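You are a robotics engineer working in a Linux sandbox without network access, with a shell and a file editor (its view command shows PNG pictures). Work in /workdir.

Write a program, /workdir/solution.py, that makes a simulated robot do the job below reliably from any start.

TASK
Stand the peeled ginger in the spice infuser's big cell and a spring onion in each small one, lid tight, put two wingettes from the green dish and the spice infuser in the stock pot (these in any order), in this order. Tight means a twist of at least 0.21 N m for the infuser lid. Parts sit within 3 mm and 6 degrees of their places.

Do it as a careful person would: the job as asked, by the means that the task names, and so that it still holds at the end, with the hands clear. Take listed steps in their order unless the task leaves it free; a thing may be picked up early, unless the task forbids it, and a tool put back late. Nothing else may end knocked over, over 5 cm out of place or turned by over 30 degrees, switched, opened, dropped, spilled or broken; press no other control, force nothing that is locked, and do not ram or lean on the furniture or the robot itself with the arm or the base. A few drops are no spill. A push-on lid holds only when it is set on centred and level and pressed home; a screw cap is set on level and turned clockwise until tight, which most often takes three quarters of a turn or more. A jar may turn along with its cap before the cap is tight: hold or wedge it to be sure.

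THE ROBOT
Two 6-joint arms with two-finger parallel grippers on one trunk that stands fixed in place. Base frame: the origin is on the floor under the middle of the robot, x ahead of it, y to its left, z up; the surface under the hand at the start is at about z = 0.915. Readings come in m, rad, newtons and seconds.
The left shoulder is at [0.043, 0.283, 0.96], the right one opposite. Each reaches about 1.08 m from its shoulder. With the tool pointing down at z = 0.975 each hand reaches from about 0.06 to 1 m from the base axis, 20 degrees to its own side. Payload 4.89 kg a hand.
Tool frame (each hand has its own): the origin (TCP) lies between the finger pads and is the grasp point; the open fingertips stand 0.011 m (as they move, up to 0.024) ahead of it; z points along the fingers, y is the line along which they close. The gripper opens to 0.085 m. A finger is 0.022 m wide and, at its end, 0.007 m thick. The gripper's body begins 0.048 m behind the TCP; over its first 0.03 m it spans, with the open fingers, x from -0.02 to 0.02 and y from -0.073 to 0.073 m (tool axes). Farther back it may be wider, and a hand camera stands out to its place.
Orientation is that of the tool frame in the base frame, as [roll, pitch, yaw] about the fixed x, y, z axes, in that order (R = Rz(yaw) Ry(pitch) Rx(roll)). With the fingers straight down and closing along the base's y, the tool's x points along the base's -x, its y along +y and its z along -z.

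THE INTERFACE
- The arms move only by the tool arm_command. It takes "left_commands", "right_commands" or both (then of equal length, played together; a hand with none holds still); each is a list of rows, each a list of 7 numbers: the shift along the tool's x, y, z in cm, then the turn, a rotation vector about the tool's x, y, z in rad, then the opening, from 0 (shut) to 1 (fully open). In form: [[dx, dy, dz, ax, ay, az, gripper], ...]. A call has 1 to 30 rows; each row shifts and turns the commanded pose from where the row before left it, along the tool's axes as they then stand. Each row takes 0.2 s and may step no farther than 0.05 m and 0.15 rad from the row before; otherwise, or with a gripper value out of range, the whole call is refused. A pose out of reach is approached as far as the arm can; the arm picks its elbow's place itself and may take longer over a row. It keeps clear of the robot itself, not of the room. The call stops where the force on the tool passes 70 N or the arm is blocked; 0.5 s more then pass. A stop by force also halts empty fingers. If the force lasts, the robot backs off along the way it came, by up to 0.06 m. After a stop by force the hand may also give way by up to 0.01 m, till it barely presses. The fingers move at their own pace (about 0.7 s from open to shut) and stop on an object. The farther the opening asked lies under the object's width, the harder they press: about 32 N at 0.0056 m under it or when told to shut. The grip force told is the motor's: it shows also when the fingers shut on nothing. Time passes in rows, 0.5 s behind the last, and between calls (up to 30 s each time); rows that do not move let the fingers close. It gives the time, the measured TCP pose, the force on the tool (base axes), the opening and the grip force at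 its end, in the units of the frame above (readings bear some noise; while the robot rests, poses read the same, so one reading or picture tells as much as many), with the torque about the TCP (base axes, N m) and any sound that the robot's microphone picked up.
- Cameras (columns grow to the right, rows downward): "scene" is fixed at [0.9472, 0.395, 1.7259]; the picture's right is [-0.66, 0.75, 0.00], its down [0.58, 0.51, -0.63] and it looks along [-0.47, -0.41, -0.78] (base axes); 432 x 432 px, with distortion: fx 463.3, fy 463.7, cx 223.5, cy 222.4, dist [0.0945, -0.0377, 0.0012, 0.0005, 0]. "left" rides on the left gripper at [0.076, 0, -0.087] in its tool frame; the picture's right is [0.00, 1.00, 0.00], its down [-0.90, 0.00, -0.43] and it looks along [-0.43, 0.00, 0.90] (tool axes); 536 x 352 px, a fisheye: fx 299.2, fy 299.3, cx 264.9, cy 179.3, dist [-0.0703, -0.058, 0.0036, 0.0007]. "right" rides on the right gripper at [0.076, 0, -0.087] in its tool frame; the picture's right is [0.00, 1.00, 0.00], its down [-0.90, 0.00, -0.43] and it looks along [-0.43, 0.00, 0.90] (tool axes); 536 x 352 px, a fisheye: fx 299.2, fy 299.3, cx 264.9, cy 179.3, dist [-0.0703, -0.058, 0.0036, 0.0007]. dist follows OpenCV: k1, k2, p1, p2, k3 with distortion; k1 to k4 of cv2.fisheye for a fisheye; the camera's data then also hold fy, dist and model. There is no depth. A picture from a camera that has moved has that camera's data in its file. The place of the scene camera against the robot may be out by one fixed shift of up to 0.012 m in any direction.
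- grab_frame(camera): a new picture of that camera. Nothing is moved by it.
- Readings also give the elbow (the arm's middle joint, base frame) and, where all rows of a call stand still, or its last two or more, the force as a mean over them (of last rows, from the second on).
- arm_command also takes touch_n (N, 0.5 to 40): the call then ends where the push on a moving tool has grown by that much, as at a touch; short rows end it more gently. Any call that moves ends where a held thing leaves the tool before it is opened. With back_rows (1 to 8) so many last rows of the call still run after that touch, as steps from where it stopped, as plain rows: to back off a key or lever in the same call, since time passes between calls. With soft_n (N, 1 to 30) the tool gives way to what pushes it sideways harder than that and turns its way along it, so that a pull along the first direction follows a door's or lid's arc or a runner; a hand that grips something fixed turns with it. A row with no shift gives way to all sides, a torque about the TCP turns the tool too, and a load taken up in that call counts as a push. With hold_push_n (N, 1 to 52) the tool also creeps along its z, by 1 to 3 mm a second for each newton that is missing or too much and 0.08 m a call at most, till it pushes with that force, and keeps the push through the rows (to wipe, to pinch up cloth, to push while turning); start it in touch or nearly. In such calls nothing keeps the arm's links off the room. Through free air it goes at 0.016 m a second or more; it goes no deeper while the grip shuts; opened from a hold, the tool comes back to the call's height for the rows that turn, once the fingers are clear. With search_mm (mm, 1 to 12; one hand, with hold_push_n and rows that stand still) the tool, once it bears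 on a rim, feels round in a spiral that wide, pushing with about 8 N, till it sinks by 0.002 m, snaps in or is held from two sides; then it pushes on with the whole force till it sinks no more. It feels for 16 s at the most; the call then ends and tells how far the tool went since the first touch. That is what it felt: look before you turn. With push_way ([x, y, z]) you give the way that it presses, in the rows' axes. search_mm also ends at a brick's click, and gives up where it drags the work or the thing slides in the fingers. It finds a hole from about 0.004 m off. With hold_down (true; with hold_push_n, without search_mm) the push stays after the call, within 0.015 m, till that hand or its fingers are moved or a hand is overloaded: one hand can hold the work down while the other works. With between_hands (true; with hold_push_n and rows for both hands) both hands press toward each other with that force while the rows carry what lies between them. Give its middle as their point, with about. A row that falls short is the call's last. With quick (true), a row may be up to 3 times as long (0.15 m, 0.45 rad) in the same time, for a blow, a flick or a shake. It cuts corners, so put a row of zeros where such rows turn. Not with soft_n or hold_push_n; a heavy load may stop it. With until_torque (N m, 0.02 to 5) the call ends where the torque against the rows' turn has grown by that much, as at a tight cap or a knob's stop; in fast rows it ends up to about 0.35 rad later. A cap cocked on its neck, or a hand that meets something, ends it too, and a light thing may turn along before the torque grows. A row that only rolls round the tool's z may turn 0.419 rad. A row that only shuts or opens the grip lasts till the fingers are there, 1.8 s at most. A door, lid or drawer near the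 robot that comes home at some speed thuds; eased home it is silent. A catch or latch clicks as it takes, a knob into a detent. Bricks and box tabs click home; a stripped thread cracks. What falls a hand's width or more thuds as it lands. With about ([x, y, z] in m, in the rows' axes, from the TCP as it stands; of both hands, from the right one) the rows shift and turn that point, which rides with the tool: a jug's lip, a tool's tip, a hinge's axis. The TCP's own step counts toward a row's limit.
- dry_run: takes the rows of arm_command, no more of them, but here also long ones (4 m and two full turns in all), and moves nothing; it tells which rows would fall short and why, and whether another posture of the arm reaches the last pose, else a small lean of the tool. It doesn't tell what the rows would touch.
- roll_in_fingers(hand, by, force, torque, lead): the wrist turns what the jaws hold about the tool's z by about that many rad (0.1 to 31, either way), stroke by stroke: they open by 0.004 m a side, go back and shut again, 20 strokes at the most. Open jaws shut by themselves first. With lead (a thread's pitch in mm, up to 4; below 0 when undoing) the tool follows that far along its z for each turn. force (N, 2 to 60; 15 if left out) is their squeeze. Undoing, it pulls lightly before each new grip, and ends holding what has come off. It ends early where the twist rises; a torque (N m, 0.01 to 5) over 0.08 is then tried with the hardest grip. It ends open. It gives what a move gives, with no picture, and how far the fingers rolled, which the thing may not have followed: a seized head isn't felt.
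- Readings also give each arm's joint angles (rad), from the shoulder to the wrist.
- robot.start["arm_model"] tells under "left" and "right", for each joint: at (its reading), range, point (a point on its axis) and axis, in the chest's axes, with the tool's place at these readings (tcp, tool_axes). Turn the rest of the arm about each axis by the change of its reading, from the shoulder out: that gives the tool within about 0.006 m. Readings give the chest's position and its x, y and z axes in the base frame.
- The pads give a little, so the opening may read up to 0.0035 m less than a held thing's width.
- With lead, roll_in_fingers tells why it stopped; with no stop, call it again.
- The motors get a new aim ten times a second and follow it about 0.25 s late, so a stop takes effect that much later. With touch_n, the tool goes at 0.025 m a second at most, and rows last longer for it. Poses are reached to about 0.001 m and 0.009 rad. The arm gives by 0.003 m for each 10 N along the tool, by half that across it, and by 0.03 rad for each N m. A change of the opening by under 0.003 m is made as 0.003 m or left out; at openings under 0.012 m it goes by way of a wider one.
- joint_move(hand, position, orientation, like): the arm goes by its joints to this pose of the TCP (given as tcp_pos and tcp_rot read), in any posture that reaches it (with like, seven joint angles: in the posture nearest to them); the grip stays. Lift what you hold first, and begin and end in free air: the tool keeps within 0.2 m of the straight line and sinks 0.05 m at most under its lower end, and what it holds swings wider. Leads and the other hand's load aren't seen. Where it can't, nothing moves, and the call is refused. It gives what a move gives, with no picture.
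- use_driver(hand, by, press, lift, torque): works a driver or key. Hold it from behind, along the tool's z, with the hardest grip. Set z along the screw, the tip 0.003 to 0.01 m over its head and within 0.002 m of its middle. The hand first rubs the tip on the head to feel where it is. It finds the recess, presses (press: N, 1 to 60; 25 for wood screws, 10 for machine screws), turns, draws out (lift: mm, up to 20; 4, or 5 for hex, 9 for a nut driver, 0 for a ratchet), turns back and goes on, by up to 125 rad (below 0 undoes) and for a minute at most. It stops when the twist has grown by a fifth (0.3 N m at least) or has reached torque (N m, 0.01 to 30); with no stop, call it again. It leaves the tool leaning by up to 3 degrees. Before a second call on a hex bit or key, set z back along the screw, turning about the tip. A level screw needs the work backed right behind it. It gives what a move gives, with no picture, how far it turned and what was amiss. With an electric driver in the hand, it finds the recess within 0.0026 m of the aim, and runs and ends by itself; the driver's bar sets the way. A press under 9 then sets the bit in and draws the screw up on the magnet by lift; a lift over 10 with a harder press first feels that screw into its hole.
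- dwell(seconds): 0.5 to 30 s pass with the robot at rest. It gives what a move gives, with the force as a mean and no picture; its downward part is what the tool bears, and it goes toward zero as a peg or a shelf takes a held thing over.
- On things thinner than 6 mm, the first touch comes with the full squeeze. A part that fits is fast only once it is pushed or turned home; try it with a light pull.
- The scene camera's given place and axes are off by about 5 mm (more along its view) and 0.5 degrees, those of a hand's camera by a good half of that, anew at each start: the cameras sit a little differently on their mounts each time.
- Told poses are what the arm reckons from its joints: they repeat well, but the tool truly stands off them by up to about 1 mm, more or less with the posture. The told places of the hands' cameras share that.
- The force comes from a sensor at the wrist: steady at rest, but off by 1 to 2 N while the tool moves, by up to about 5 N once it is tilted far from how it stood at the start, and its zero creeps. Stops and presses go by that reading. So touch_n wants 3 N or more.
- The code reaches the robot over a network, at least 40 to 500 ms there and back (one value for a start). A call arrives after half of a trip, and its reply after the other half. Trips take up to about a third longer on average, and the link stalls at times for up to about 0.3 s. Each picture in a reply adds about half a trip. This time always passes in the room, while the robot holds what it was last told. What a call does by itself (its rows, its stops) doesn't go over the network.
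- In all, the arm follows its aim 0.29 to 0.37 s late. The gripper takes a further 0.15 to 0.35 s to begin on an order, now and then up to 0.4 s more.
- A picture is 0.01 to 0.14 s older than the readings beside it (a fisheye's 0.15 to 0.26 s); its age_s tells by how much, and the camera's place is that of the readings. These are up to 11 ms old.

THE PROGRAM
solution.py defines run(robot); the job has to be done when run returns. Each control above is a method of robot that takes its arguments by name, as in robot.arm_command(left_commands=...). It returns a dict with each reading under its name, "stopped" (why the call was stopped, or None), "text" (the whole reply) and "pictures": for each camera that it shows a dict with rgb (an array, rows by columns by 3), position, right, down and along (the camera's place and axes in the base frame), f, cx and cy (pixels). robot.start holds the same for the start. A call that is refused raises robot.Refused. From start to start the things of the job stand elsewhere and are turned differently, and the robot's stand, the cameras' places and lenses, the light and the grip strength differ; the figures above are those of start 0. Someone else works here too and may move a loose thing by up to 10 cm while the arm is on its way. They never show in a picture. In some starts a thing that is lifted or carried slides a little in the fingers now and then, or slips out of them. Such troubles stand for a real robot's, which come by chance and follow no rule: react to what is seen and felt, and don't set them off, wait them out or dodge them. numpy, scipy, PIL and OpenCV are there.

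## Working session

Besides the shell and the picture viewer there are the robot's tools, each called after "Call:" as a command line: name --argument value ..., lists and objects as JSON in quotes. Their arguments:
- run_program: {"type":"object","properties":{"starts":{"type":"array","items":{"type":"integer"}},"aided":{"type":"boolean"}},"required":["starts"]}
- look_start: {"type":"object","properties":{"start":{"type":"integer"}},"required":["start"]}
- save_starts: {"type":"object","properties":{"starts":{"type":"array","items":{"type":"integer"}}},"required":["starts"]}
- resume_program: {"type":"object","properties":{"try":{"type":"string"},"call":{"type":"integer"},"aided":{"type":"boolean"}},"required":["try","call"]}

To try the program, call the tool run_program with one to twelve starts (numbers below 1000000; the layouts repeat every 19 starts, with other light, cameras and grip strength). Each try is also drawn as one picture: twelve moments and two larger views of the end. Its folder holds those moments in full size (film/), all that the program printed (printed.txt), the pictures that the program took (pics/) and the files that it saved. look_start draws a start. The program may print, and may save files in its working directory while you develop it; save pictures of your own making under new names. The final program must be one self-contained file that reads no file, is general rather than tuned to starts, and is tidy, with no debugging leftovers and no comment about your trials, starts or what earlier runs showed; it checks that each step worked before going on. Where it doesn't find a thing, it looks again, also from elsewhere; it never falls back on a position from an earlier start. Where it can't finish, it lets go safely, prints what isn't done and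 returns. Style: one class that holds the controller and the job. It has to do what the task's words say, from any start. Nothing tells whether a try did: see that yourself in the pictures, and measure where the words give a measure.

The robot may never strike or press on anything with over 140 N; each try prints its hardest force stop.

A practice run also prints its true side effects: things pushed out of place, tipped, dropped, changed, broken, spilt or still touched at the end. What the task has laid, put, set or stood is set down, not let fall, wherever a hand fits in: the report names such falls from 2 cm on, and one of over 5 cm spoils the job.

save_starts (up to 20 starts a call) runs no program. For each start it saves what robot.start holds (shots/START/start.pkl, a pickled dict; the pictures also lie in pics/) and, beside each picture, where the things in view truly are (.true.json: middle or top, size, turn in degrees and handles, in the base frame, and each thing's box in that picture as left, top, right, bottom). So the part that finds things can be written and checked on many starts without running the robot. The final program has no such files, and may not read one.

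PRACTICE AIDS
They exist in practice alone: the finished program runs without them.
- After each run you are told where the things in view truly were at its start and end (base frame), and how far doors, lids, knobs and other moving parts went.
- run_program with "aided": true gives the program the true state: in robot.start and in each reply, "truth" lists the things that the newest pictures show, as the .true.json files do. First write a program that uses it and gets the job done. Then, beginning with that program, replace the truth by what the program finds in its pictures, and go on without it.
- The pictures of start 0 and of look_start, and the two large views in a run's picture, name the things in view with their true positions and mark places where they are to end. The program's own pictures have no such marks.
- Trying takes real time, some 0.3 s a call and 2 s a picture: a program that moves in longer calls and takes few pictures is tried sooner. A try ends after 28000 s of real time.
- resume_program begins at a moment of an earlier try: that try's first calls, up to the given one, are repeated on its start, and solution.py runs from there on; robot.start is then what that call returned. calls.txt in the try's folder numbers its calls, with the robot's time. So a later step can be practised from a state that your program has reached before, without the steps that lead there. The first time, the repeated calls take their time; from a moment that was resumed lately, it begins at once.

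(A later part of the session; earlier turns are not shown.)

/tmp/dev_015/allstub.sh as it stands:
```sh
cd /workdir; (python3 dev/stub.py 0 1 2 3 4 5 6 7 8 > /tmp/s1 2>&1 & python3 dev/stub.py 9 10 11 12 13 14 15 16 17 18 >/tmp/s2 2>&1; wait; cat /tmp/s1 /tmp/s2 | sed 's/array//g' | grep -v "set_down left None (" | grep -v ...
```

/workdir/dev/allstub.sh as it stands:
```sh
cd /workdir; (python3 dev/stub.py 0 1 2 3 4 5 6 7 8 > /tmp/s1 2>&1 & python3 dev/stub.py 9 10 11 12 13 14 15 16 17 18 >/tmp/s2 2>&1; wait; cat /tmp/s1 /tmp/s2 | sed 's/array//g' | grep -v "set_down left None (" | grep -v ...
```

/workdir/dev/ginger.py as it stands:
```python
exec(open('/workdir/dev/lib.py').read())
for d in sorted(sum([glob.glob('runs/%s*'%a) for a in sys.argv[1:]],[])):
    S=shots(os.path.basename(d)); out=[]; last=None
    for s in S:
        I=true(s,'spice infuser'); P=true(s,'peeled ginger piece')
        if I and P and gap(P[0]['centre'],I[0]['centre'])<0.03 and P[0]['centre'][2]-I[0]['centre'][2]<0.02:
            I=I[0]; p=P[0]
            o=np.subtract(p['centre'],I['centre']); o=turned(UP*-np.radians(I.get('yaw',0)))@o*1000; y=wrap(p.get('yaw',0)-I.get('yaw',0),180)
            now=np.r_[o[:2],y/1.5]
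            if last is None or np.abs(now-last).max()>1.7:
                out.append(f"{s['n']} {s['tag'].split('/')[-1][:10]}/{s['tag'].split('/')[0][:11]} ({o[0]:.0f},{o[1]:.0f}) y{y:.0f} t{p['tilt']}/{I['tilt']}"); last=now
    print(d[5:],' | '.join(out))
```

```bash
cd /workdir && sed -n 1,400p dev/p3_job.py
```

```text
# ---------------------------------------------------------------- the controller and the job

class Cook:
    """Drives both arms through the job. A step that fails raises RuntimeError and is redone."""

    def __init__(self, robot):
        self.robot = robot
        self.reading = robot.start
        self.aim = {hand: self.tool(hand) for hand in HANDS}
        self.load = dict.fromkeys(HANDS)
        self.tuning = {camera: Record(mount=np.zeros(6), cast=np.zeros(2))
                       for camera in (*HANDS, 'scene')}
        self.things = []
        self.board = self.dish = self.bench = None
        self.rings = []
        self.failed = []
        self.in_pot = []

    # ------------------------------------------------------------ moving

    def tool(self, hand):
        return Record(position=np.array(self.reading[f'{hand}_tcp_pos'], float),
                      axes=Rotation.from_euler('xyz', self.reading[f'{hand}_tcp_rot']).as_matrix(),
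                      opening=self.reading[f'{hand}_grip_width'])

    def play(self, hand, poses, **options):
        """Step through the poses. Returns False if a touch or twist that was asked for ended it."""
        aim = self.aim[hand]
        grip = float(np.clip(aim.opening / WIDE_OPEN, 0, 1))
        for first in range(0, len(poses), 30):
            part = [(aim.position, aim.axes)] + poses[first:first + 30]
            rows = [[*((end - start) @ axes * 100).tolist(), *turn_between(axes, new).tolist(), grip]
                    for (start, axes), (end, new) in zip(part, part[1:])]
            self.reading = self.robot.arm_command(**{f'{hand}_commands': rows}, **options)
            aim.position, aim.axes = part[-1]
            if self.reading['stopped']:
                break
        tool, stopped = self.tool(hand), self.reading['stopped']
        # Rows are relative, so the aim is tracked here and drawn gently toward the readings.
        if 'hold_push_n' in options:
            tool.position[2] -= ARM_GIVE * self.reading[f'{hand}_force'][2]
        if stopped or 'hold_push_n' in options:
            aim.position = at(aim.position, tool.position[2])
        shift, turn = tool.position - aim.position, turn_between(aim.axes, tool.axes)
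        astray = np.linalg.norm(shift) > 0.004 or np.linalg.norm(turn) > 0.03
        share = 1.0 if astray or 'measured' in (stopped or '') else 0.2
        aim.position, aim.axes = aim.position + share * shift, aim.axes @ turned(share * turn)
        if stopped and 'asked' not in stopped and len(poses) > 1:
            raise RuntimeError(stopped)
        return not stopped

    def move(self, hand, *legs, **options):
        """Follow straight legs, each as (position, axes, length of a row), pausing at corners."""
        last, poses = (self.aim[hand].position, self.aim[hand].axes), []
        for position, axes, step in legs:
            if np.allclose(position, last[0], atol=1e-4) and np.allclose(axes, last[1], atol=1e-3):
                continue
            poses += poses[-1:] + path(hand, last, (position, axes), step)
            last = poses[-1]
        return self.play(hand, poses or [last], **options)

    def go(self, hand, position, axes):
        """Cross to a pose, rising as far as it takes to clear what stands on the way."""
        aim, balls = self.aim[hand], self.balls(hand)
        ends = [(aim.position, aim.axes), (position, axes)]
        wanted = np.min([clearances(hand, balls, *end, self.things) for end in ends], 0)
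        wanted = np.clip(wanted - 0.003, 0, 0.016)
        lowest = min(max(aim.position[2], position[2]), 1.25 if self.load[hand] else CRUISE)
        for height in np.arange(lowest, 1.26, 0.015):
            start, end = [(within_reach(hand, at(place, max(place[2], height)), turn), turn)
                          for place, turn in ends]
            if all((clearances(hand, balls, *pose, self.things) > wanted).all()
                   for pose in path(hand, start, end, 0.01)):
                break
        step = 0.025 if self.load[hand] else 0.04
        self.move(hand, (*start, 0.015), (*end, step), (position, axes, 0.02))
        self.check_load(hand)

    def lower(self, hand, position, axes, touch=4, careful=0.012):
        """Go straight down to a pose, slowly at the end. Returns how far above it a touch came."""
        top = self.aim[hand].position[2]
        self.move(hand, (at(position, top), axes, 0.005),
                  (at(position, min(position[2] + careful, top)), axes, 0.005),
                  (position, axes, 0.002), touch_n=touch)
        return self.tool(hand).position[2] - position[2]

    def rise(self, hand, by):
        self.move(hand, (self.aim[hand].position + UP * by, self.aim[hand].axes, 0.012))

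    def park(self, hand):
        if np.linalg.norm(self.aim[hand].position - PARKED[hand]) > 0.01:
            self.go(hand, PARKED[hand], tool_axes(0.0))

    def azimuth(self, hand, xy):
        return posture(hand, at(xy, CRUISE), tool_axes(0.0)).azimuth

    def choose(self, hand, options, ignore=None):
        """The best of the options; it should need little turning and not have failed before."""
        for option in options:
            option.cost += 0.1 * np.linalg.norm(option.axes - self.aim[hand].axes)
            option.cost += 3 * sum(np.allclose(option.axes, other.axes, atol=0.4)
                                   for other in self.failed
                                   if gap(option.positions[0], other.positions[0]) < 0.025)
        return best_option(hand, options, [thing for thing in self.things if thing is not ignore])

    # ------------------------------------------------------------ looking

    def ground(self, xy):
        if inset(self.board, xy) > 0:
            return BOARD
        return DISH_FLOOR if inset(self.dish, xy) > 0 else COUNTER

    def known(self, kind):
        return next((thing for thing in self.things if thing.kind == kind), None)

    def note(self, thing):
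        """Remember where a thing is, in place of what was known of it."""
        reach = 0.022 if thing.kind in (*PIECES, 'wingette') else np.inf
        self.things = [thing] + [other for other in self.things
                                 if other.kind != thing.kind or gap(other.xy, thing.xy) > reach]
        return thing

    def forget(self, thing):
        self.note(thing)
        del self.things[0]

    def look(self, camera):
        """Take a picture once the arms have come to rest."""
        self.reading = self.robot.dwell(seconds=0.5)
        picture = self.robot.grab_frame(camera=camera)['pictures'][camera]
        tool = self.tool(camera) if camera in HANDS else None
        return make_view(picture, self.tuning[camera], tool)

    def balance(self, camera, view, middle, half):
        """Set the camera's white balance by the counter, in this view and from now on."""
        cast = find_cast(view, grid(middle, COUNTER, half, half / 25))
        self.tuning[camera].cast += cast
        view.warm, view.tint = view.warm - cast[0], view.tint - cast[1]

    def look_at(self, hand, target, distance, turn=0.0):
        """View a point from above, from as near to that distance and direction as the arm can."""
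        options = []
        wanted = yaw_and_lean(self.aim[hand].axes)[0] + turn
        back = at(heading(self.azimuth(hand, target)), 0)
        for yaw, lean, short in product(all_round(12), (0.26, 0.5, 0.0), (0.0, 0.05, 0.1, 0.2)):
            axes = tool_axes(yaw, -lean * heading(yaw))
            position = target - axes @ (HAND_CAMERA + np.array([-0.26, 0, 0.97]) * distance)
            options.append(Record(positions=[position - short * back], axes=axes,
                                  balls=hand_balls(WIDE_OPEN),
                                  cost=30 * short + 3 * abs(lean - 0.26) + 0.3 * abs(wrap(yaw - wanted))))
        option = self.choose(hand, options)
        if option is None:
            raise RuntimeError('a place to look from is out of reach')
        self.park(OTHER[hand])
        self.aim[hand].opening = WIDE_OPEN
        self.go(hand, option.positions[0], option.axes)
        return self.look(hand)

    def believable(self, thing, view):
        """Whether a find is neither a part of another known thing nor meat from beyond the pot."""
        if any(hides(other, view, thing.xy) for other in self.things
               if other.kind in ('pot', 'canister', 'infuser')):
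            return False
        if thing.kind == 'wingette':
            return gap(thing.xy, self.dish.xy) < gap(self.known('pot').xy, self.dish.xy)
        return inset(self.dish, thing.xy) < -0.008

    def on_infuser(self, view, kind):
        """The things of that kind that the view shows lying across the open infuser."""
        infuser = self.known('infuser')
        if infuser is None or kind not in (*PIECES, 'lid'):
            return []
        if kind == 'lid':
            found = [find_lid(view, infuser.xy, infuser.radius, RIM, steel=0.88)]
        else:
            found = [piece for piece in find_pieces(view, kind, lambda xy: RIM) if piece.tilt > 1]
        return [thing for thing in found if thing and outside(infuser, thing.xy) < 0]

    def spot(self, view, kind, near, half):
        """Note the things of that kind round a place in the view, and return the nearest."""
        if kind in PIECES:
            found = [piece for piece in find_pieces(view, kind, self.ground)
                     if gap(piece.xy, near) < half + 0.08 and self.believable(piece, view)]
        elif kind == 'wingette':
            found = [wingette for wingette in find_wingettes(view, near, half, self.ground)
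                     if self.believable(wingette, view)]
        elif kind == 'infuser':
            found = [find_infuser(view, near, half)]
        elif kind == 'lid':
            found = [find_lid(view, near, half, self.ground(near))]
        else:
            lid = find_lid(view, near, half, LID_TIGHT)
            found = [lid and make_thing(kind, at(lid.xy, COUNTER), np.eye(3))]
        found = [self.note(thing) for thing in found[::-1] + self.on_infuser(view, kind) if thing]
        return min((thing for thing in found if gap(thing.xy, near) < 1.5 * half),
                   key=lambda thing: gap(thing.xy, near), default=None)

    def seek(self, hand, kind, *likely):
        """Look for a thing at the likely places, then all over the work area from two sides."""
        places = [*likely, self.board.xy, self.bench, self.dish.xy,
                  (self.bench + self.known('pot').xy) / 2, self.bench + [0, 0.2],
                  (self.board.xy + self.known('pot').xy) / 2]
        for (distance, turn), place in product([(0.26, 0.0), (0.3, 1.6)], places):
            view = self.look_at(hand, at(place, BOARD), distance, turn)
            thing = self.spot(view, kind, place, 0.13)
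            if thing:
                return thing
        raise RuntimeError(f'the {kind} is not to be seen')

    def view_board(self):
        """Find the board and the dish from high above, and return that view."""
        likely = [slab.xy for slab in (self.board, self.dish) if slab]
        for middle in [*likely, WORK_AREA, *spots(WORK_AREA, 0.12, 0.12)]:
            view = self.look_at('left', at(middle, COUNTER), 0.4)
            self.balance('left', view, middle, 0.25)
            board, dish = find_slab(view, 'board'), find_slab(view, 'dish') or self.dish
            if board and dish:
                self.board, self.dish = board, dish
                return view
        raise RuntimeError('the board or the dish is not to be seen')

    def view_pot(self):
        """Find the pot from high above. Returns that view and the pot."""
        places = [thing.xy for thing in self.things if thing.kind == 'pot']
        places += [self.board.xy + aside for aside in product((0.12, 0, 0.24), (-0.38, -0.26))]
        for turn, place in product((0.0, 1.0), places):
            for _ in range(2):
                view = self.look_at('right', at(place, POT_FLOOR), 0.41, turn)
                pot = find_pot(view, place, 0.12)
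                if pot is None:
                    break
                if gap(pot.xy, place) < 0.04:
                    return view, self.note(pot)
                place = pot.xy
        raise RuntimeError('the pot is not to be seen')

    def survey(self):
        """Find the board, the dish, the pot, what stands round them, and room to work in."""
        self.park('right')
        scene = self.look('scene')
        self.balance('scene', scene, WORK_AREA, 0.25)
        self.board, self.dish = find_slab(scene, 'board'), find_slab(scene, 'dish')
        views = [scene, self.view_board()]
        self.things = list(filter(None, [find_pot(scene, self.board.xy + [0.1, -0.35], 0.25),
                                         find_canister(views, self.dish.xy)]))
        self.rings = ring_places(views, self.board.xy, 0.3, RIM, 0.022, 0.029, 0.0015)[:4]
        _, pot = self.view_pot()
        self.bench = np.array([min(pot.xy[0] - 0.31, self.board.xy[0] - 0.18), 0.0])

    def calibrate(self, hand):
        """Find how the hand's camera sits on its mount, from views of the bare counter."""
        self.park(OTHER[hand])
        views, azimuth = [], self.azimuth(hand, self.bench)
        self.aim[hand].opening = WIDE_OPEN
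        for x, y, z, yaw, lean in [(0.0, 0.08, 0.16, 0.7, 0.0), (-0.02, -0.08, 0.15, 0.7, -0.3),
                                   (0.04, 0.0, 0.12, -0.9, 0.2), (-0.02, 0.0, 0.125, -2.4, 0.0),
                                   (0.0, 0.05, 0.13, -1.6, 0.0), (0.03, -0.04, 0.14, 0.0, 0.0)]:
            self.go(hand, at(self.bench + [x, y], COUNTER + z),
                    tool_axes(azimuth + yaw, lean * heading(azimuth + yaw)))
            views.append(self.look(hand))
            mount = find_mount(views, self.bench) if len(views) >= 4 else None
            if mount is not None:
                self.tuning[hand].mount += mount
                break
        self.balance(hand, views[0], self.bench, 0.1)

    def check_cameras(self):
        self.calibrate('right')
        self.calibrate('left')

    def take_stock(self):
        """See anew where the small things on and round the board are."""
        view = self.look_at('left', at(self.board.xy, BOARD), 0.26)
        for kind in (*PIECES, 'lid'):
            self.things = [thing for thing in self.things
                           if thing.kind != kind or gap(thing.xy, self.board.xy) > 0.13]
            self.spot(view, kind, self.board.xy, 0.13)

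    # ------------------------------------------------------------ gripping

    def balls(self, hand):
        if self.load[hand]:
            return loaded_balls(self.load[hand])
        return hand_balls(max(self.aim[hand].opening, self.tool(hand).opening))

    def set_fingers(self, hand, opening):
        self.aim[hand].opening = opening
        self.move(hand)

    def holds(self, hand, width):
        squeeze = self.reading[f'{hand}_grasp_force']
        return squeeze > 2 and abs(self.tool(hand).opening - width) < 0.007

    def check_load(self, hand):
        load = self.load[hand]
        if load and not self.holds(hand, load.width):
            raise RuntimeError(f'the {load.kind} slipped out of the fingers')

    def grip(self, hand, width, gently=False):
        for opening in 0.9 * width - np.array([0.002, 0.0055]) if gently else (0.0, 0.0):
            self.set_fingers(hand, opening)
            if self.holds(hand, width) and self.reading[f'{hand}_grasp_force'] > 6:
                return
        raise RuntimeError('the fingers did not get a hold')

    def let_go(self, hand, by=0.012):
        opening = min(self.tool(hand).opening + by, WIDE_OPEN)
        self.load[hand] = None
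        for _ in range(3):
            self.set_fingers(hand, opening)
            if self.tool(hand).opening > opening - 0.004:
                return

    def plan_grasp(self, hand, thing, cost=None):
        options = grasps(thing)
        for option in options if cost else ():
            option.cost += cost(option)
        return self.choose(hand, options, ignore=thing)

    def pick(self, hand, thing, cost=None):
        """Look at the thing from close by until it is where it was expected, then grip it."""
        self.park(OTHER[hand])
        settled = False
        for _ in range(6):
            grasp = self.plan_grasp(hand, thing, cost)
            if grasp is None:
                self.things.sort(key=lambda other: other is thing)
                raise RuntimeError(f'the {hand} hand cannot get at the {thing.kind}')
            position, lookout = grasp.positions
            self.aim[hand].opening = grasp.opening
            if settled and np.allclose(grasp.axes, self.aim[hand].axes, atol=0.2):
                break
            self.go(hand, lookout, grasp.axes)
            self.forget(thing)
            seen = self.spot(self.look(hand), thing.kind, thing.xy, 0.025)
            settled = seen is not None and gap(seen.xy, thing.xy) < 0.008
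            thing = seen or self.seek(hand, thing.kind, thing.xy)
        else:
            raise RuntimeError(f'the {thing.kind} does not stay in one place')
        short = self.lower(hand, position, grasp.axes)
        if short > 0.005:
            self.failed.append(grasp)
            raise RuntimeError(f'the fingers met something on their way to the {thing.kind}')
        if self.reading['stopped']:
            self.rise(hand, 0.002)
        self.grip(hand, grasp.width, gently=thing.kind in (*PIECES, 'wingette'))
        self.forget(thing)
        position[2] = self.tool(hand).position[2]
        self.load[hand] = load_of(grasp)
        return self.load[hand]

    def resting_places(self, kind):
        """Where a thing may be set down: meat on the board, all else on the counter before it."""
        if kind == 'wingette':
            return [xy for xy in spots(self.board.xy, 0.06, 0.02) if inset(self.board, xy) > 0.042]
        places = [self.bench + [x, y] for x in (0, -0.03, 0.03) for y in np.arange(-4, 9) * 0.03]
        return [xy for xy in places if inset(self.board, xy) < -0.05]

    def set_down(self, hand, cost=lambda yaw: 0.0):
        """Stand the load on a free place and let go; one that is held crosswise is laid down."""
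        self.park(OTHER[hand])
        load, options = self.load[hand], []
        lying = abs(load.axes[2, 2]) < 0.3
        yaws = [np.pi / 2] if lying else wrap(all_round(16))
        for xy, yaw in product(self.resting_places(load.kind), yaws):
            foot = at(xy, self.ground(xy) + lying * SHAPES[load.kind].radii[0])
            pose = turned(UP * yaw) @ turned([0, lying * np.pi / 2, 0])
            position, axes = placing(load, foot, pose)
            crowd = sum(max(0.075 - outside(thing, xy), 0) for thing in self.things)
            detour = gap(xy, self.bench) + 2 * max(self.bench[1] - xy[1], 0)
            options.append(Record(positions=[position, position + UP * 0.05], axes=axes, foot=foot,
                                  balls=self.balls(hand),
                                  cost=10 * detour + 100 * crowd + cost(yaw)))
        option = self.choose(hand, options)
        if option is None:
            raise RuntimeError(f'there is no room for the {load.kind}')
        position = option.positions[0]
        self.go(hand, position + UP * 0.022, option.axes)
        short = self.lower(hand, position - UP * 0.006, option.axes, touch=3, careful=0.018)
        self.check_load(hand)
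        if short > 0.022:
            self.failed.append(option)
            raise RuntimeError(f'the {load.kind} does not get down to the surface')
        self.let_go(hand, 0.016)
        self.rise(hand, 0.04)
        return self.note(make_thing(load.kind, option.foot, option.axes @ load.axes))

    def seat(self, hand, position, axes, depth):
        """Lower the load into a fit of that depth; where it lands on an edge, feel round."""
        for shift in np.vstack([np.zeros(3), circle(0.0014, count=6)[[0, 3, 1, 4, 2, 5]],
                                circle(0.0028, count=4)]):
            self.move(hand, (at(position + shift, self.aim[hand].position[2]), axes, 0.005),
                      (position + shift + UP * max(depth - 0.01, 0), axes, 0.0015),
                      (position + shift, axes, 0.004), touch_n=3)
            self.check_load(hand)
            short = self.tool(hand).position[2] - position[2]
            if short < 0.45 * depth:
                return
            self.rise(hand, 0.004)
            if short > depth + 0.003:
```

```bash
cd /workdir && sed -n 401,770p dev/p3_job.py; cat dev/p4_dev.py
```

```text
                break
        raise RuntimeError(f'the {self.load[hand].kind} does not go into its place')

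    # ------------------------------------------------------------ filling the infuser

    def shift_infuser(self, infuser):
        """Stand the infuser on the free counter, where both hands can get at it."""
        azimuth = self.azimuth('left', self.bench)

        def unturnable(grasp):
            roll = wrap(yaw_and_lean(grasp.axes)[0] - grasp.thing.yaw - azimuth)
            return max(abs(roll) - 2.6, 0)

        self.pick('left', infuser, unturnable)
        self.set_down('left', cost=abs)

    def bring_infuser(self):
        self.take_stock()
        self.shift_infuser(self.seek('left', 'infuser', *self.rings))

    def clear_infuser(self):
        """Take off what has fallen on the infuser, and move it away from what lies close by."""
        infuser = self.known('infuser') or self.seek('left', 'infuser', self.bench)
        for thing in [thing for thing in self.things if thing is not infuser]:
            if outside(infuser, thing.xy) < 0:
                self.pick('left', thing)
                self.set_down('left')
        if any(outside(thing, infuser.xy) < 0.06 for thing in self.things if thing is not infuser):
            self.shift_infuser(infuser)

    def view_infuser(self):
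        """A close view of the open infuser, and its pose."""
        self.clear_infuser()
        for _ in range(3):
            infuser = self.known('infuser')
            yaw = self.azimuth('left', infuser.xy) + 0.6
            self.aim['left'].opening = WIDE_OPEN
            self.go('left', at(infuser.xy + 0.05 * heading(yaw), RIM + 0.05), tool_axes(yaw))
            view = self.look('left')
            seen = self.spot(view, 'infuser', infuser.xy, 0.02)
            if seen:
                return view, seen
            self.seek('left', 'infuser', infuser.xy)
        raise RuntimeError('the infuser does not stay in one place')

    def hold_beside(self, infuser, axes):
        """Hold the load beside the infuser. Returns a view of both, and the infuser as seen."""
        foot = self.load['left'].foot
        self.go('left', at(infuser.xy, RIM + 0.012) - axes @ (foot + [0.061, 0, 0]), axes)
        view = self.look('left')
        seen = self.spot(view, 'infuser', infuser.xy, 0.02)
        if seen is None or gap(seen.xy, infuser.xy) > 0.005:
            raise RuntimeError('the infuser is not where it was')
        return view, seen

    def fill(self, infuser, cell):
        """Fetch a piece and stand it in the cell."""
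        piece = self.known(cell.kind) or self.seek('left', cell.kind)
        azimuth = self.azimuth('left', infuser.xy)

        def unturnable(grasp):
            roll = wrap(yaw_and_lean(grasp.axes)[0] - grasp.thing.yaw + infuser.yaw - azimuth)
            return 5.0 * (cell.kind == 'ginger' and grasp.thing.tilt < 1 and abs(roll) > 2.7)

        for _ in range(4):
            load = self.pick('left', piece, unturnable)
            if load.axes[2, 2] < -0.999:
                break
            piece = self.set_down('left')
        else:
            raise RuntimeError(f'the {cell.kind} cannot be gripped upright')
        if cell.kind == 'onion':
            load.axes = tool_axes(cell.bearing).T
        view, seen = self.hold_beside(infuser, infuser.axes @ load.axes.T)
        foot = find_foot(view, load)
        if foot is None:
            raise RuntimeError(f'the {cell.kind} does not sit right in the fingers')
        load.foot, seen.yaw = foot, infuser.yaw
        position, axes = placing(load, at(cell_place(seen, cell), RIM), infuser.axes)
        deepest = at(position, RIM + 0.002 + fingertip(load.width))
        self.seat('left', deepest, axes, position[2] - deepest[2])
        self.let_go('left')
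        self.rise('left', 0.02)

    def straighten(self, infuser, shift, turn):
        """Press the shut fingertips lightly on the ginger, and wriggle it along and round."""
        start = at(infuser.xy - 0.01 * heading(infuser.yaw) - shift / 2, DIVIDERS + fingertip(0))
        azimuth = self.azimuth('left', infuser.xy)
        yaw = azimuth + wrap(infuser.yaw + np.pi / 2 - turn / 2 - azimuth, np.pi)
        self.set_fingers('left', 0.0)
        self.go('left', start + UP * 0.015, tool_axes(yaw))
        self.lower('left', start - UP * 0.004, tool_axes(yaw), touch=3)
        start[2] = self.aim['left'].position[2]
        self.play('left', [(start + at(shift, 0) * done,
                            tool_axes(yaw + turn * done + 0.1 * np.sin(6 * np.pi * done)))
                           for done in np.linspace(0, 1, 25)], hold_push_n=3)
        self.rise('left', 0.02)

    def fill_infuser(self):
        """Fill the cells, and see that the ginger, which has the most play, stands true."""
        for tries in range(len(CELLS) + 6):
            view, infuser = self.view_infuser()
            pieces = [cell_content(view, infuser, cell) for cell in CELLS]
            if None in pieces:
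                self.fill(infuser, CELLS[pieces.index(None)])
                continue
            shift, turn = cell_place(infuser, CELLS[0]) - pieces[0].xy, -pieces[0].turn
            if np.hypot(*shift) < 0.0016 and abs(turn) < 0.06 or tries > len(CELLS) + 3:
                return
            self.straighten(infuser, shift, turn)
        raise RuntimeError('a cell is still empty')

    # ------------------------------------------------------------ closing it

    def twist(self, by, step, **options):
        """Turn the left hand about its own axis, clockwise as seen from above."""
        aim = self.aim['left']
        angles = np.linspace(0, by, int(abs(by) / step) + 2)[1:]
        return self.play('left', [(aim.position, aim.axes @ turned(UP * a)) for a in angles], **options)

    def turn_lid_over(self):
        """The left hand holds the lid on edge by its skirt; the right takes it by the knob."""
        middle, axes = at(self.bench, CRUISE + 0.06), tool_axes(-np.pi / 2, (0, -np.pi / 4))
        head = self.load['left'].foot + self.load['left'].axes[:, 2] * SHAPES['lid'].height
        self.go('left', middle - axes @ head, axes)
        grasp = grasp_of(make_thing('lid', np.zeros(3), np.eye(3)), np.pi / 2, (0, -np.pi / 4))
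        on_edge, aside = turned([np.pi / 2, 0, 0]), [0, -0.08, 0]
        position, axes = middle + on_edge @ grasp.positions[0], on_edge @ grasp.axes
        self.aim['right'].opening = grasp.width + 0.012
        self.go('right', position + aside, axes)
        try:
            self.move('right', (position, axes, 0.004), touch_n=3)
            self.grip('right', grasp.width)
            self.load['right'] = load_of(grasp)
            self.let_go('left')
        finally:
            self.move('right', (position + aside, axes, 0.012))
        return self.set_down('right', cost=lambda yaw: np.pi - abs(yaw))

    def note_closed(self, infuser):
        self.things = [thing for thing in self.things if thing.kind not in ('lid', 'infuser')]
        self.note(make_thing('closed infuser', infuser.foot, np.eye(3)))

    def put_lid_on(self):
        """Set the lid on the infuser and run it down the thread by its knob."""
        lid, infuser = self.known('lid'), self.known('infuser')
        if lid and infuser and gap(lid.xy, infuser.xy) < 0.003:
            self.note_closed(infuser)
        if self.known('closed infuser'):
            return
        _, infuser = self.view_infuser()
        load = self.pick('left', self.known('lid') or self.seek('left', 'lid'))
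        if load.width > LID_RADIUS:
            load = self.pick('left', self.turn_lid_over())
        elif -LID_RADIUS - 0.005 < inset(self.board, self.aim['left'].position) < 0.8 * LID_RADIUS:
            load = self.pick('left', self.set_down('left'))
        axes = tool_axes(self.azimuth('left', infuser.xy) + 2.6)
        view, infuser = self.hold_beside(infuser, axes)
        foot = view.tool.position + view.tool.axes @ load.foot
        lid = find_lid(view, foot, 0.006, foot[2])
        if lid is None:
            raise RuntimeError('the lid does not sit right in the fingers')
        load.foot = (lid.foot - view.tool.position) @ view.tool.axes
        self.seat('left', at(infuser.xy, LID_LOOSE - 0.001) - axes @ load.foot, axes, 0.007)
        self.load['left'] = None
        self.note_closed(infuser)
        self.twist(5.2, 0.25, hold_push_n=10, until_torque=0.25)
        self.rise('left', 10 * ARM_GIVE)
        self.let_go('left')
        self.twist(-5.2, 0.3)
        self.grip('left', 2 * KNOB_RADIUS)
        self.twist(4.4, 0.25, hold_push_n=12, until_torque=0.25)
        self.rise('left', 12 * ARM_GIVE)
        self.let_go('left')
        self.rise('left', 0.04)

    def view_closed(self, closed, yaw):
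        """Where the closed infuser stands, seen from close above; None if it has gone."""
        self.aim['left'].opening = WIDE_OPEN
        self.go('left', at(closed.xy + 0.01 * heading(yaw), closed.top + 0.055), tool_axes(yaw))
        return self.spot(self.look('left'), closed.kind, closed.xy, 0.02)

    def twist_home(self, closed, yaw):
        """Turn the lid by its skirt, stroke by stroke, until it bears the twist."""
        closed = self.view_closed(closed, yaw)
        if closed is None:
            raise RuntimeError('the lid is not where it should be')
        axes = self.aim['left'].axes
        for _ in range(14):
            if self.lower('left', at(closed.xy, LID_TIGHT + 0.0195), axes, touch=6) > 0.003:
                raise RuntimeError('the left hand met something beside the lid')
            idle = self.reading['left_moment'][2]
            self.grip('left', 2 * LID_RADIUS)
            self.twist(0.7, 0.04, until_torque=TIGHT)
            self.twist(0.1, 0.03)
            borne = self.reading['left_moment'][2] - idle
            if borne > TIGHT:
                return print(f'The lid bears a twist of {borne:.2f} N m.')
            self.let_go('left', 0.02)
        raise RuntimeError('the lid does not come tight')

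    def tighten(self):
        """Hold the infuser from the side with the right hand while the left twists the lid."""
        closed = self.known('closed infuser')
        closed = (self.view_closed(closed, -np.pi / 2)
                  or self.view_closed(self.seek('left', closed.kind, closed.xy), -np.pi / 2))
        if closed is None:
            raise RuntimeError('the infuser does not stay in one place')
        if gap(closed.xy, self.bench) > 0.045:
            self.pick('left', closed)
            closed = self.set_down('left')
        self.go('left', at(closed.xy + [0, 0.16], CRUISE + 0.05), tool_axes(-np.pi / 2))
        azimuth = 0.0
        for _ in range(20):
            axes = tool_axes(azimuth - np.pi / 2, 1.31 * heading(azimuth + np.pi / 2))
            position = at(closed.xy, COUNTER + 0.033) - 0.005 * axes[:, 2]
            azimuth = posture('right', position, axes).azimuth
        upright = position + [-0.03, -0.15, 0.16], tool_axes(azimuth - np.pi / 2)
        self.aim['right'].opening = WIDE_OPEN
        self.go('right', *upright)
        try:
            self.go('right', position + UP * 0.085, axes)
            if self.lower('right', position, axes, touch=7) > 0.003:
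                raise RuntimeError('the right hand met something beside the infuser')
            self.grip('right', 2 * SHAPES['infuser'].radii[0])
            self.twist_home(closed, azimuth - np.pi / 2 + 0.4)
        finally:
            self.let_go('left', 0.02)
            self.rise('left', 0.07)
            self.let_go('right', WIDE_OPEN)
            self.park('left')
            self.rise('right', 0.1)
            self.go('right', *upright)

    # ------------------------------------------------------------ the pot

    def lower_into_pot(self, option, low_enough):
        """Go down from over the rim until the load rests. Returns its height over the floor."""
        bottom, hover, *_ = option.positions
        if not self.move('right', (hover, option.axes, 0.005), touch_n=6):
            return np.inf
        self.lower('right', bottom - UP * 0.005, option.axes, careful=0.06)
        nestle = np.vstack([circle(0.002, count=10), circle(0.004, count=12), np.zeros((4, 3))])
        for _ in range(2):
            if self.tool('right').position[2] > bottom[2] + low_enough:
                middle = at(bottom, self.aim['right'].position[2])
                self.play('right', [(middle + shift, option.axes) for shift in nestle],
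                          hold_push_n=5)
        self.check_load('right')
        return self.tool('right').position[2] - bottom[2]

    def put_in_pot(self, heap, ways, limits):
        """Let go of the load where it comes to rest low in the pot; limits holds one height a try."""
        load, pot, standing = self.load['right'], self.known('pot'), self.known('closed infuser')
        tried = []
        for limit in limits:
            options = [pot_options(pot, load, axes, heap, standing, tried) for axes in ways]
            option = self.choose('right', list(chain(*options)))
            if option is None:
                break
            _, hover, *_, top = option.positions
            self.go('right', top, option.axes)
            seen = find_pot(self.look('right'), pot.xy, 0.12)
            if seen and gap(seen.xy, pot.xy) > 0.015:
                raise RuntimeError('the pot has been moved')
            try:
                if self.lower_into_pot(option, limits[0] - 0.007) < limit:
                    self.let_go('right')
                    self.in_pot.append(load.kind)
                    return option.xy
            finally:
                self.move('right', *[(place, option.axes, 0.012) for place in (hover, top)
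                                     if place[2] > self.aim['right'].position[2]])
            tried.append(option.xy)
        raise RuntimeError(f'there is no room for the {load.kind} in the pot')

    def stow_infuser(self):
        """Stand the infuser on the pot's floor, where the least meat lies."""
        view, pot = self.view_pot()
        if 'closed infuser' in self.in_pot:
            return
        heap, model = heap_in_pot(view, pot), make_thing('closed infuser', np.zeros(3), np.eye(3))
        best = self.choose('right', [option for grasp in grasps(model)
                                     for option in pot_options(pot, load_of(grasp), grasp.axes, heap)])
        if best is None:
            raise RuntimeError('the pot is out of reach')

        def unlike_best(grasp):
            rolls = [posture('right', way.positions[0], way.axes).roll for way in (grasp, best)]
            return 1000 * abs(grasp.axes - best.axes)[2, 0] + np.ptp(rolls)

        closed = self.known(model.kind) or self.seek('right', model.kind, self.bench)
        load = self.pick('right', closed, unlike_best)
        ways = [turned(UP * yaw) @ load.axes.T for yaw in all_round(24)]
        xy = self.put_in_pot(heap, ways, (0.011, 0.011, 0.011, 0.018, 0.03))
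        view, _ = self.view_pot()
        lid = find_lid(view, xy, 0.03, LID_TIGHT + POT_FLOOR - COUNTER)
        if lid is None:
            print('The infuser is in the pot, but is not seen to stand upright.')
        self.note(make_thing(model.kind, at(lid.xy if lid else xy, POT_FLOOR), np.eye(3)))

    def stow_wingettes(self):
        """Lay two wingettes in the pot; the left hand brings those that lie too far to the board."""
        while self.in_pot.count('wingette') < 2:
            view, pot = self.view_pot()
            wingette = self.known('wingette') or self.seek('left', 'wingette', self.dish.xy)
            if inset(self.dish, wingette.xy) > 0 or not self.plan_grasp('right', wingette):
                self.pick('left', wingette)
                azimuth = self.azimuth('right', self.board.xy)
                wingette = self.set_down('left', cost=lambda yaw: abs(wrap(yaw - azimuth, np.pi)))
            self.pick('right', wingette)
            ways = [tool_axes(*way) for way in product(all_round(18), spots((0, 0), 0.36, 0.18))]
            self.put_in_pot(heap_in_pot(view, pot), ways, (0.033, 0.037, 0.041, 0.045, 0.049))

    # ------------------------------------------------------------ the whole job

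    def free_hands(self):
        """Set down what is still held, or see where it has fallen, and draw both hands back."""
        for hand in HANDS:
            load, position = self.load[hand], self.tool(hand).position
            if load and self.holds(hand, load.width):
                self.rise(hand, 0.02)
                self.set_down(hand)
            elif load or position[2] < CRUISE:
                self.let_go(hand, 0.016)
                self.rise(hand, max(CRUISE - position[2], 0))
                if load:
                    self.trace(hand, load.kind, position[:2])
            self.park(hand)

    def trace(self, hand, kind, xy):
        """Look for what slipped out of the fingers there; if it fell in the pot, it stays."""
        view = self.look_at(hand, at(xy, COUNTER), 0.26)
        if not self.spot(view, kind, xy, 0.1) and gap(xy, self.known('pot').xy) < POT_OUTSIDE:
            self.in_pot.append(kind)

    def attempt(self, step):
        """Do a step, after a failure with free hands and a fresh look. Tells if it worked."""
        for failures in range(12):
            try:
                if failures:
                    self.free_hands()
                if failures in (3, 6, 9) and self.bench is not None:
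                    self.view_board()
                    self.take_stock()
                step()
                return True
            except (RuntimeError, ValueError, self.robot.Refused) as trouble:
                print(f'Trouble: {trouble}.')
        return False

    def run(self):
        steps = [('finding the things', self.survey),
                 ('checking the cameras', self.check_cameras),
                 ('bringing the infuser', self.bring_infuser),
                 ('filling the infuser', self.fill_infuser),
                 ('putting the lid on', self.put_lid_on),
                 ('tightening the lid', self.tighten),
                 ('putting the infuser in the pot', self.stow_infuser),
                 ('putting the wingettes in the pot', self.stow_wingettes)]
        while steps and self.attempt(steps[0][1]):
            del steps[0]
        self.attempt(self.free_hands)
        print('Not done: ' + ', '.join(name for name, _ in steps) if steps else 'Done.')


def run(robot):
    Cook(robot).run()


import pickle, time, traceback, inspect
np.set_printoptions(precision=4, suppress=True, linewidth=200, legacy='1.25')
import builtins
LOG = open('log.txt', 'w')
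def print(*a):
    builtins.print(*a, file=LOG, flush=True)
    if str(a[0]).startswith(('Trouble', 'Not done', 'Done', 'Traceback', 'EXP', 'The inf')): builtins.print(' '.join(map(str, a))[-300:])
class Rec:
    def __init__(s, robot):
        s.r = robot; s.start = robot.start; s.Refused = robot.Refused; s.truth = robot.start.get('truth'); s.n = 0; s.rel = 0
    def __getattr__(s, name):
        def call(**kw):
            r = getattr(s.r, name)(**kw); s.n += 1
            if r.get('truth'): s.truth = r['truth']
            T = {t['name']: t for t in r.get('truth') or [] if 'centre' in t}; I, G = T.get('spice infuser'), T.get('peeled ginger piece')
            if I and G and gap(I['centre'], G['centre']) < 0.03 and 'yaw' in I and 'yaw' in G:
                now = np.r_[turned(UP * -np.radians(I['yaw'])) @ np.subtract(G['centre'], I['centre']) * 1000, wrap(G['yaw'] - I['yaw'], 180), G['tilt'], I['tilt']]
                if np.abs(now - s.rel).max() > 1.5: s.rel = now; print('     GINGER', s.n, now.round(0), I['centre'])
            if name == 'grab_frame': s.pic = r['pictures'][kw['camera']]
            extra = [l for l in r['text'].split('\n') if l and not l.startswith(('left', 'right', 'chest', 'time', 'stopped in'))] if name != 'grab_frame' else []
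            if extra: print('     TEXT', s.n, extra)
            return r
        return call
class Dev(Cook):
    shots = []; states = {}
    def say(s, *a): print(f'[{s.robot.n} {s.reading["time"]:.0f}s]', *a)
    def true(s, thing):
        name = {'ginger': 'peeled ginger piece', 'onion': 'spring onion piece', 'lid': 'infuser lid', 'infuser': 'spice infuser', 'closed infuser': 'spice infuser', 'wingette': 'wingette', 'pot': 'stock pot'}[thing.kind]
        T = [t for t in s.robot.truth or [] if t['name'] == name and 'centre' in t]
        if not T: return ''
        t = min(T, key=lambda t: gap(t['centre'], thing.xy))
        return f"err {np.round((thing.xy - t['centre'][:2]) * 1000, 1)} true z {t['centre'][2]} yaw {t.get('yaw')} tilt {t.get('tilt')}"
    def look(s, camera):
        v = super().look(camera)
        s.shots.append(dict(pic=s.robot.pic, tool=v.tool and vars(v.tool), mount=s.tuning[camera].mount.copy(), cast=s.tuning[camera].cast.copy(), truth=s.robot.truth, cam=camera, n=s.robot.n,
            load=s.load.get(camera) and dict(vars(s.load[camera])), tag='/'.join(f.function for f in inspect.stack()[1:7] if f.function not in ('look_at', 'attempt', 'run', '<lambda>', 'inner'))))
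        return v
    def spot(s, view, kind, near, half):
        t = super().spot(view, kind, near, half)
        s.say('  spot', kind, t and (t.xy, 'yaw', round(np.degrees(t.yaw)), 'tilt', round(t.tilt, 2), {k: round(float(getattr(t, k)), 4) for k in ('rim', 'dividers', 'score', 'misfit') if hasattr(t, k)}, s.true(t)))
        if kind == 'infuser' and t and not s.load['left']: print('        cells', [(lambda r: r and (round(gap(r.xy, cell_place(t, c)) * 1000, 1), round(np.degrees(r.turn)), round(float(r.score), 2)))(cell_content(view, t, c)) for c in CELLS])
        return t
    def play(s, hand, poses, **o):
        try: return super().play(hand, poses, **o)
        finally:
            r = s.reading
            if o or r['stopped'] or len(poses) == 1:
                s.say('    ', hand, [f.function for f in inspect.stack()[1:3]], len(poses), o, 'off', np.round((s.tool(hand).position - poses[-1][0]) * 1000, 1), 'z', r[hand + '_tcp_pos'][2], 'F', r[hand + '_force'], 'Mz', r[hand + '_moment'][2], 'w', r[hand + '_grip_width'], r[hand + '_grasp_force'], (r['stopped'] or '')[10:75])
            elif np.linalg.norm(s.tool(hand).position - poses[-1][0]) > 0.003: s.say('   SHORT', hand, s.tool(hand).position, poses[-1][0])
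    def choose(s, hand, options, ignore=None):
        t = time.process_time(); o = super().choose(hand, options, ignore); f = inspect.stack()[1].function
        if f != 'look_at' or o is None: s.say('  choose', f, hand, o and (o.positions[0], yaw_and_lean(o.axes), 'cost', round(o.cost, 2), 'gap', round(clearances(hand, o.balls, o.positions[0], o.axes, [x for x in s.things if x is not ignore]).min(), 4)), f'{time.process_time() - t:.1f}s')
        return o
    def calibrate(s, hand):
        super().calibrate(hand); s.say('mount', hand, s.tuning[hand].mount * 1000, 'cast', s.tuning[hand].cast, [(t.kind, t.xy) for t in s.things], s.board.xy, s.dish.xy, s.bench)
    def seat(s, hand, position, axes, depth):
        s.say('  seat foot', s.load[hand].foot * 1000); super().seat(hand, position, axes, depth)
    def attempt(s, step):
        s.say('STEP', step.__name__)
        s.states[s.robot.n] = pickle.dumps({k: v for k, v in vars(s).items() if k not in ('robot', 'reading') and not callable(v)})
        return super().attempt(step)
EXPS = {}
def run(robot):
    d = Dev(Rec(robot))
    try:
        (EXPS.get('all') or EXPS.get(round(robot.start['pictures']['scene']['position'][0], 4), Dev.run))(d)
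        d.look('scene')
    except Exception: print(traceback.format_exc())
    pickle.dump(d.shots, open('shots.pkl', 'wb')); pickle.dump(d.states, open('states.pkl', 'wb'))
```

```bash
cd /workdir && time bash dev/allstub.sh "^[0-9]|REACH|CLEAR|FAIL|Error|put_in_pot"
```

```text
0 [ 0.68  -0.217]
   put_in_pot right None (([-0.067,  0.017]), -0.26, ([-0.193,  0.052]), 'cost', 6.86) 0.0s
   put_in_pot right None (([0.011, 0.   ]), -0.35, ([-0.18, -0.  ]), 'cost', 3.66) 0.0s
1 [ 0.73  -0.317]
   put_in_pot right None (([-0.067,  0.017]), -0.26, ([-0.193,  0.052]), 'cost', 6.86) 0.0s
   put_in_pot right None (([0.011, 0.   ]), -0.35, ([-0.18, -0.  ]), 'cost', 3.66) 0.0s
2 [ 0.68  -0.267]
   put_in_pot right None (([-0.067,  0.017]), -0.26, ([-0.193,  0.052]), 'cost', 6.86) 0.0s
   put_in_pot right None (([0.011, 0.   ]), -0.35, ([-0.18, -0.  ]), 'cost', 3.66) 0.0s
3 [ 0.68  -0.167]
   put_in_pot right None (([-0.067,  0.017]), -0.26, ([-0.193,  0.052]), 'cost', 6.86) 0.0s
   put_in_pot right None (([0.011, 0.   ]), -0.35, ([-0.18, -0.  ]), 'cost', 3.66) 0.0s
4 [ 0.68  -0.267]
   put_in_pot right None (([-0.067,  0.017]), -0.26, ([-0.193,  0.052]), 'cost', 6.86) 0.0s
   put_in_pot right None (([0.011, 0.   ]), -0.35, ([-0.18, -0.  ]), 'cost', 3.66) 0.0s
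5 [ 0.721 -0.254]
   put_in_pot right None (([-0.067,  0.017]), -0.26, ([-0.193,  0.052]), 'cost', 6.86) 0.0s
   put_in_pot right None (([0.011, 0.   ]), -0.35, ([-0.18, -0.  ]), 'cost', 3.66) 0.0s
6 [ 0.83  -0.217]
   put_in_pot right None (([0.045, 0.057]), -2.36, ([0.141, 0.141]), 'cost', 6.93) 0.0s
   put_in_pot right None (([-0.006,  0.001]), -1.75, ([0.  , 0.18]), 'cost', 3.81) 0.0s
7 [ 0.78  -0.167]
   put_in_pot right None (([-0.067,  0.014]), -0.26, ([-0.193,  0.052]), 'cost', 7.04) 0.0s
   put_in_pot right None (([0.011, 0.   ]), -0.35, ([-0.18, -0.  ]), 'cost', 3.66) 0.0s
8 [ 0.78  -0.267]
   put_in_pot right None (([-0.067,  0.017]), -0.26, ([-0.193,  0.052]), 'cost', 6.86) 0.0s
   put_in_pot right None (([0.011, 0.   ]), -0.35, ([-0.18, -0.  ]), 'cost', 3.66) 0.0s
9 [ 0.88  -0.217]
   put_in_pot right None (([0.043, 0.055]), -2.36, ([0.212, 0.212]), 'cost', 7.51) 0.0s
   put_in_pot right None (([-0.006,  0.001]), -1.75, ([0.  , 0.18]), 'cost', 4.16) 0.0s
   put_in_pot right None (([-0.006,  0.001]), -1.75, ([0.  , 0.18]), 'cost', 4.16) 0.0s
10 [ 0.73  -0.167]
   put_in_pot right None (([-0.067,  0.014]), -0.26, ([-0.193,  0.052]), 'cost', 7.04) 0.0s
   put_in_pot right None (([0.011, 0.   ]), -0.35, ([-0.18, -0.  ]), 'cost', 3.66) 0.0s
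11 [ 0.88  -0.117]
   put_in_pot right None (([0.041, 0.053]), -2.36, ([0.283, 0.283]), 'cost', 8.07) 0.0s
   put_in_pot right None (([-0.008, -0.007]), -1.75, ([0.18, 0.18]), 'cost', 4.61) 0.0s
   put_in_pot right None (([-0.008, -0.007]), -1.75, ([0.18, 0.18]), 'cost', 4.61) 0.0s
12 [ 0.88  -0.217]
   put_in_pot right None (([0.043, 0.055]), -2.36, ([0.212, 0.212]), 'cost', 7.51) 0.0s
   put_in_pot right None (([-0.006,  0.001]), -1.75, ([0.  , 0.18]), 'cost', 4.16) 0.0s
   put_in_pot right None (([-0.006,  0.001]), -1.75, ([0.  , 0.18]), 'cost', 4.16) 0.0s
13 [ 0.83  -0.267]
   put_in_pot right None (([0.048, 0.054]), -2.36, ([0.141, 0.141]), 'cost', 7.03) 0.0s
   put_in_pot right None (([-0.006,  0.001]), -1.75, ([0.  , 0.18]), 'cost', 3.79) 0.0s
14 [ 0.78  -0.267]
   put_in_pot right None (([-0.067,  0.017]), -0.26, ([-0.193,  0.052]), 'cost', 6.86) 0.0s
   put_in_pot right None (([0.011, 0.   ]), -0.35, ([-0.18, -0.  ]), 'cost', 3.66) 0.0s
15 [ 0.68  -0.217]
   put_in_pot right None (([-0.067,  0.017]), -0.26, ([-0.193,  0.052]), 'cost', 6.86) 0.0s
   put_in_pot right None (([0.011, 0.   ]), -0.35, ([-0.18, -0.  ]), 'cost', 3.66) 0.0s
16 [ 0.88  -0.267]
   put_in_pot right None (([0.047, 0.051]), -2.09, ([0.15, 0.26]), 'cost', 7.25) 0.0s
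   put_in_pot right None (([-0.006,  0.001]), -1.75, ([0.  , 0.18]), 'cost', 3.79) 0.0s
    REACH left ['lower', 'pick', 'stow_wingettes'] 0.81 1.76
   put_in_pot right None (([-0.006,  0.001]), -1.75, ([0.  , 0.18]), 'cost', 3.79) 0.0s
17 [ 0.78  -0.167]
   put_in_pot right None (([-0.067,  0.014]), -0.26, ([-0.193,  0.052]), 'cost', 7.04) 0.0s
   put_in_pot right None (([0.011, 0.   ]), -0.35, ([-0.18, -0.  ]), 'cost', 3.66) 0.0s
18 [ 0.78  -0.167]
   put_in_pot right None (([-0.067,  0.014]), -0.26, ([-0.193,  0.052]), 'cost', 7.04) 0.0s
   put_in_pot right None (([0.011, 0.   ]), -0.35, ([-0.18, -0.  ]), 'cost', 3.66) 0.0s
real	2m19.483s
user	3m47.657s
sys	0m35.944s
```

```bash
cd /workdir && python3 dev/ginger.py 029 2>&1 | head -60
```

```text
029_start133 68 fill_infus/view_infuse (-11,0) y-2 t0/0 | 121 fill_infus/view_infuse (-11,-2) y1 t0/0
029_start134 68 fill_infus/view_infuse (-12,-0) y-1 t0/0
029_start135 73 fill_infus/view_infuse (-12,-0) y2 t0/0
029_start137 68 fill_infus/view_infuse (-11,-1) y-1 t0/0 | 158 stow_infus/view_pot (-11,1) y-2 t0/0 | 174 stow_infus/view_pot (-12,-1) y-2 t0/0
029_start138 69 fill_infus/view_infuse (-13,0) y0 t0/0
029_start139 69 fill_infus/view_infuse (-11,2) y-1 t0/0
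029_start140 69 fill_infus/view_infuse (-11,0) y-1 t0/0
029_start142 68 fill_infus/view_infuse (-11,0) y-2 t0/0
029_start144 68 fill_infus/view_infuse (-12,1) y-2 t0/0 | 220 stow_winge/view_pot (-11,-1) y-1 t0/0
029_start145 68 fill_infus/view_infuse (-10,1) y-1 t0/0
029_start147 70 fill_infus/view_infuse (-11,0) y-1 t0/0
029_start149 69 fill_infus/view_infuse (-11,-1) y-1 t0/0
```

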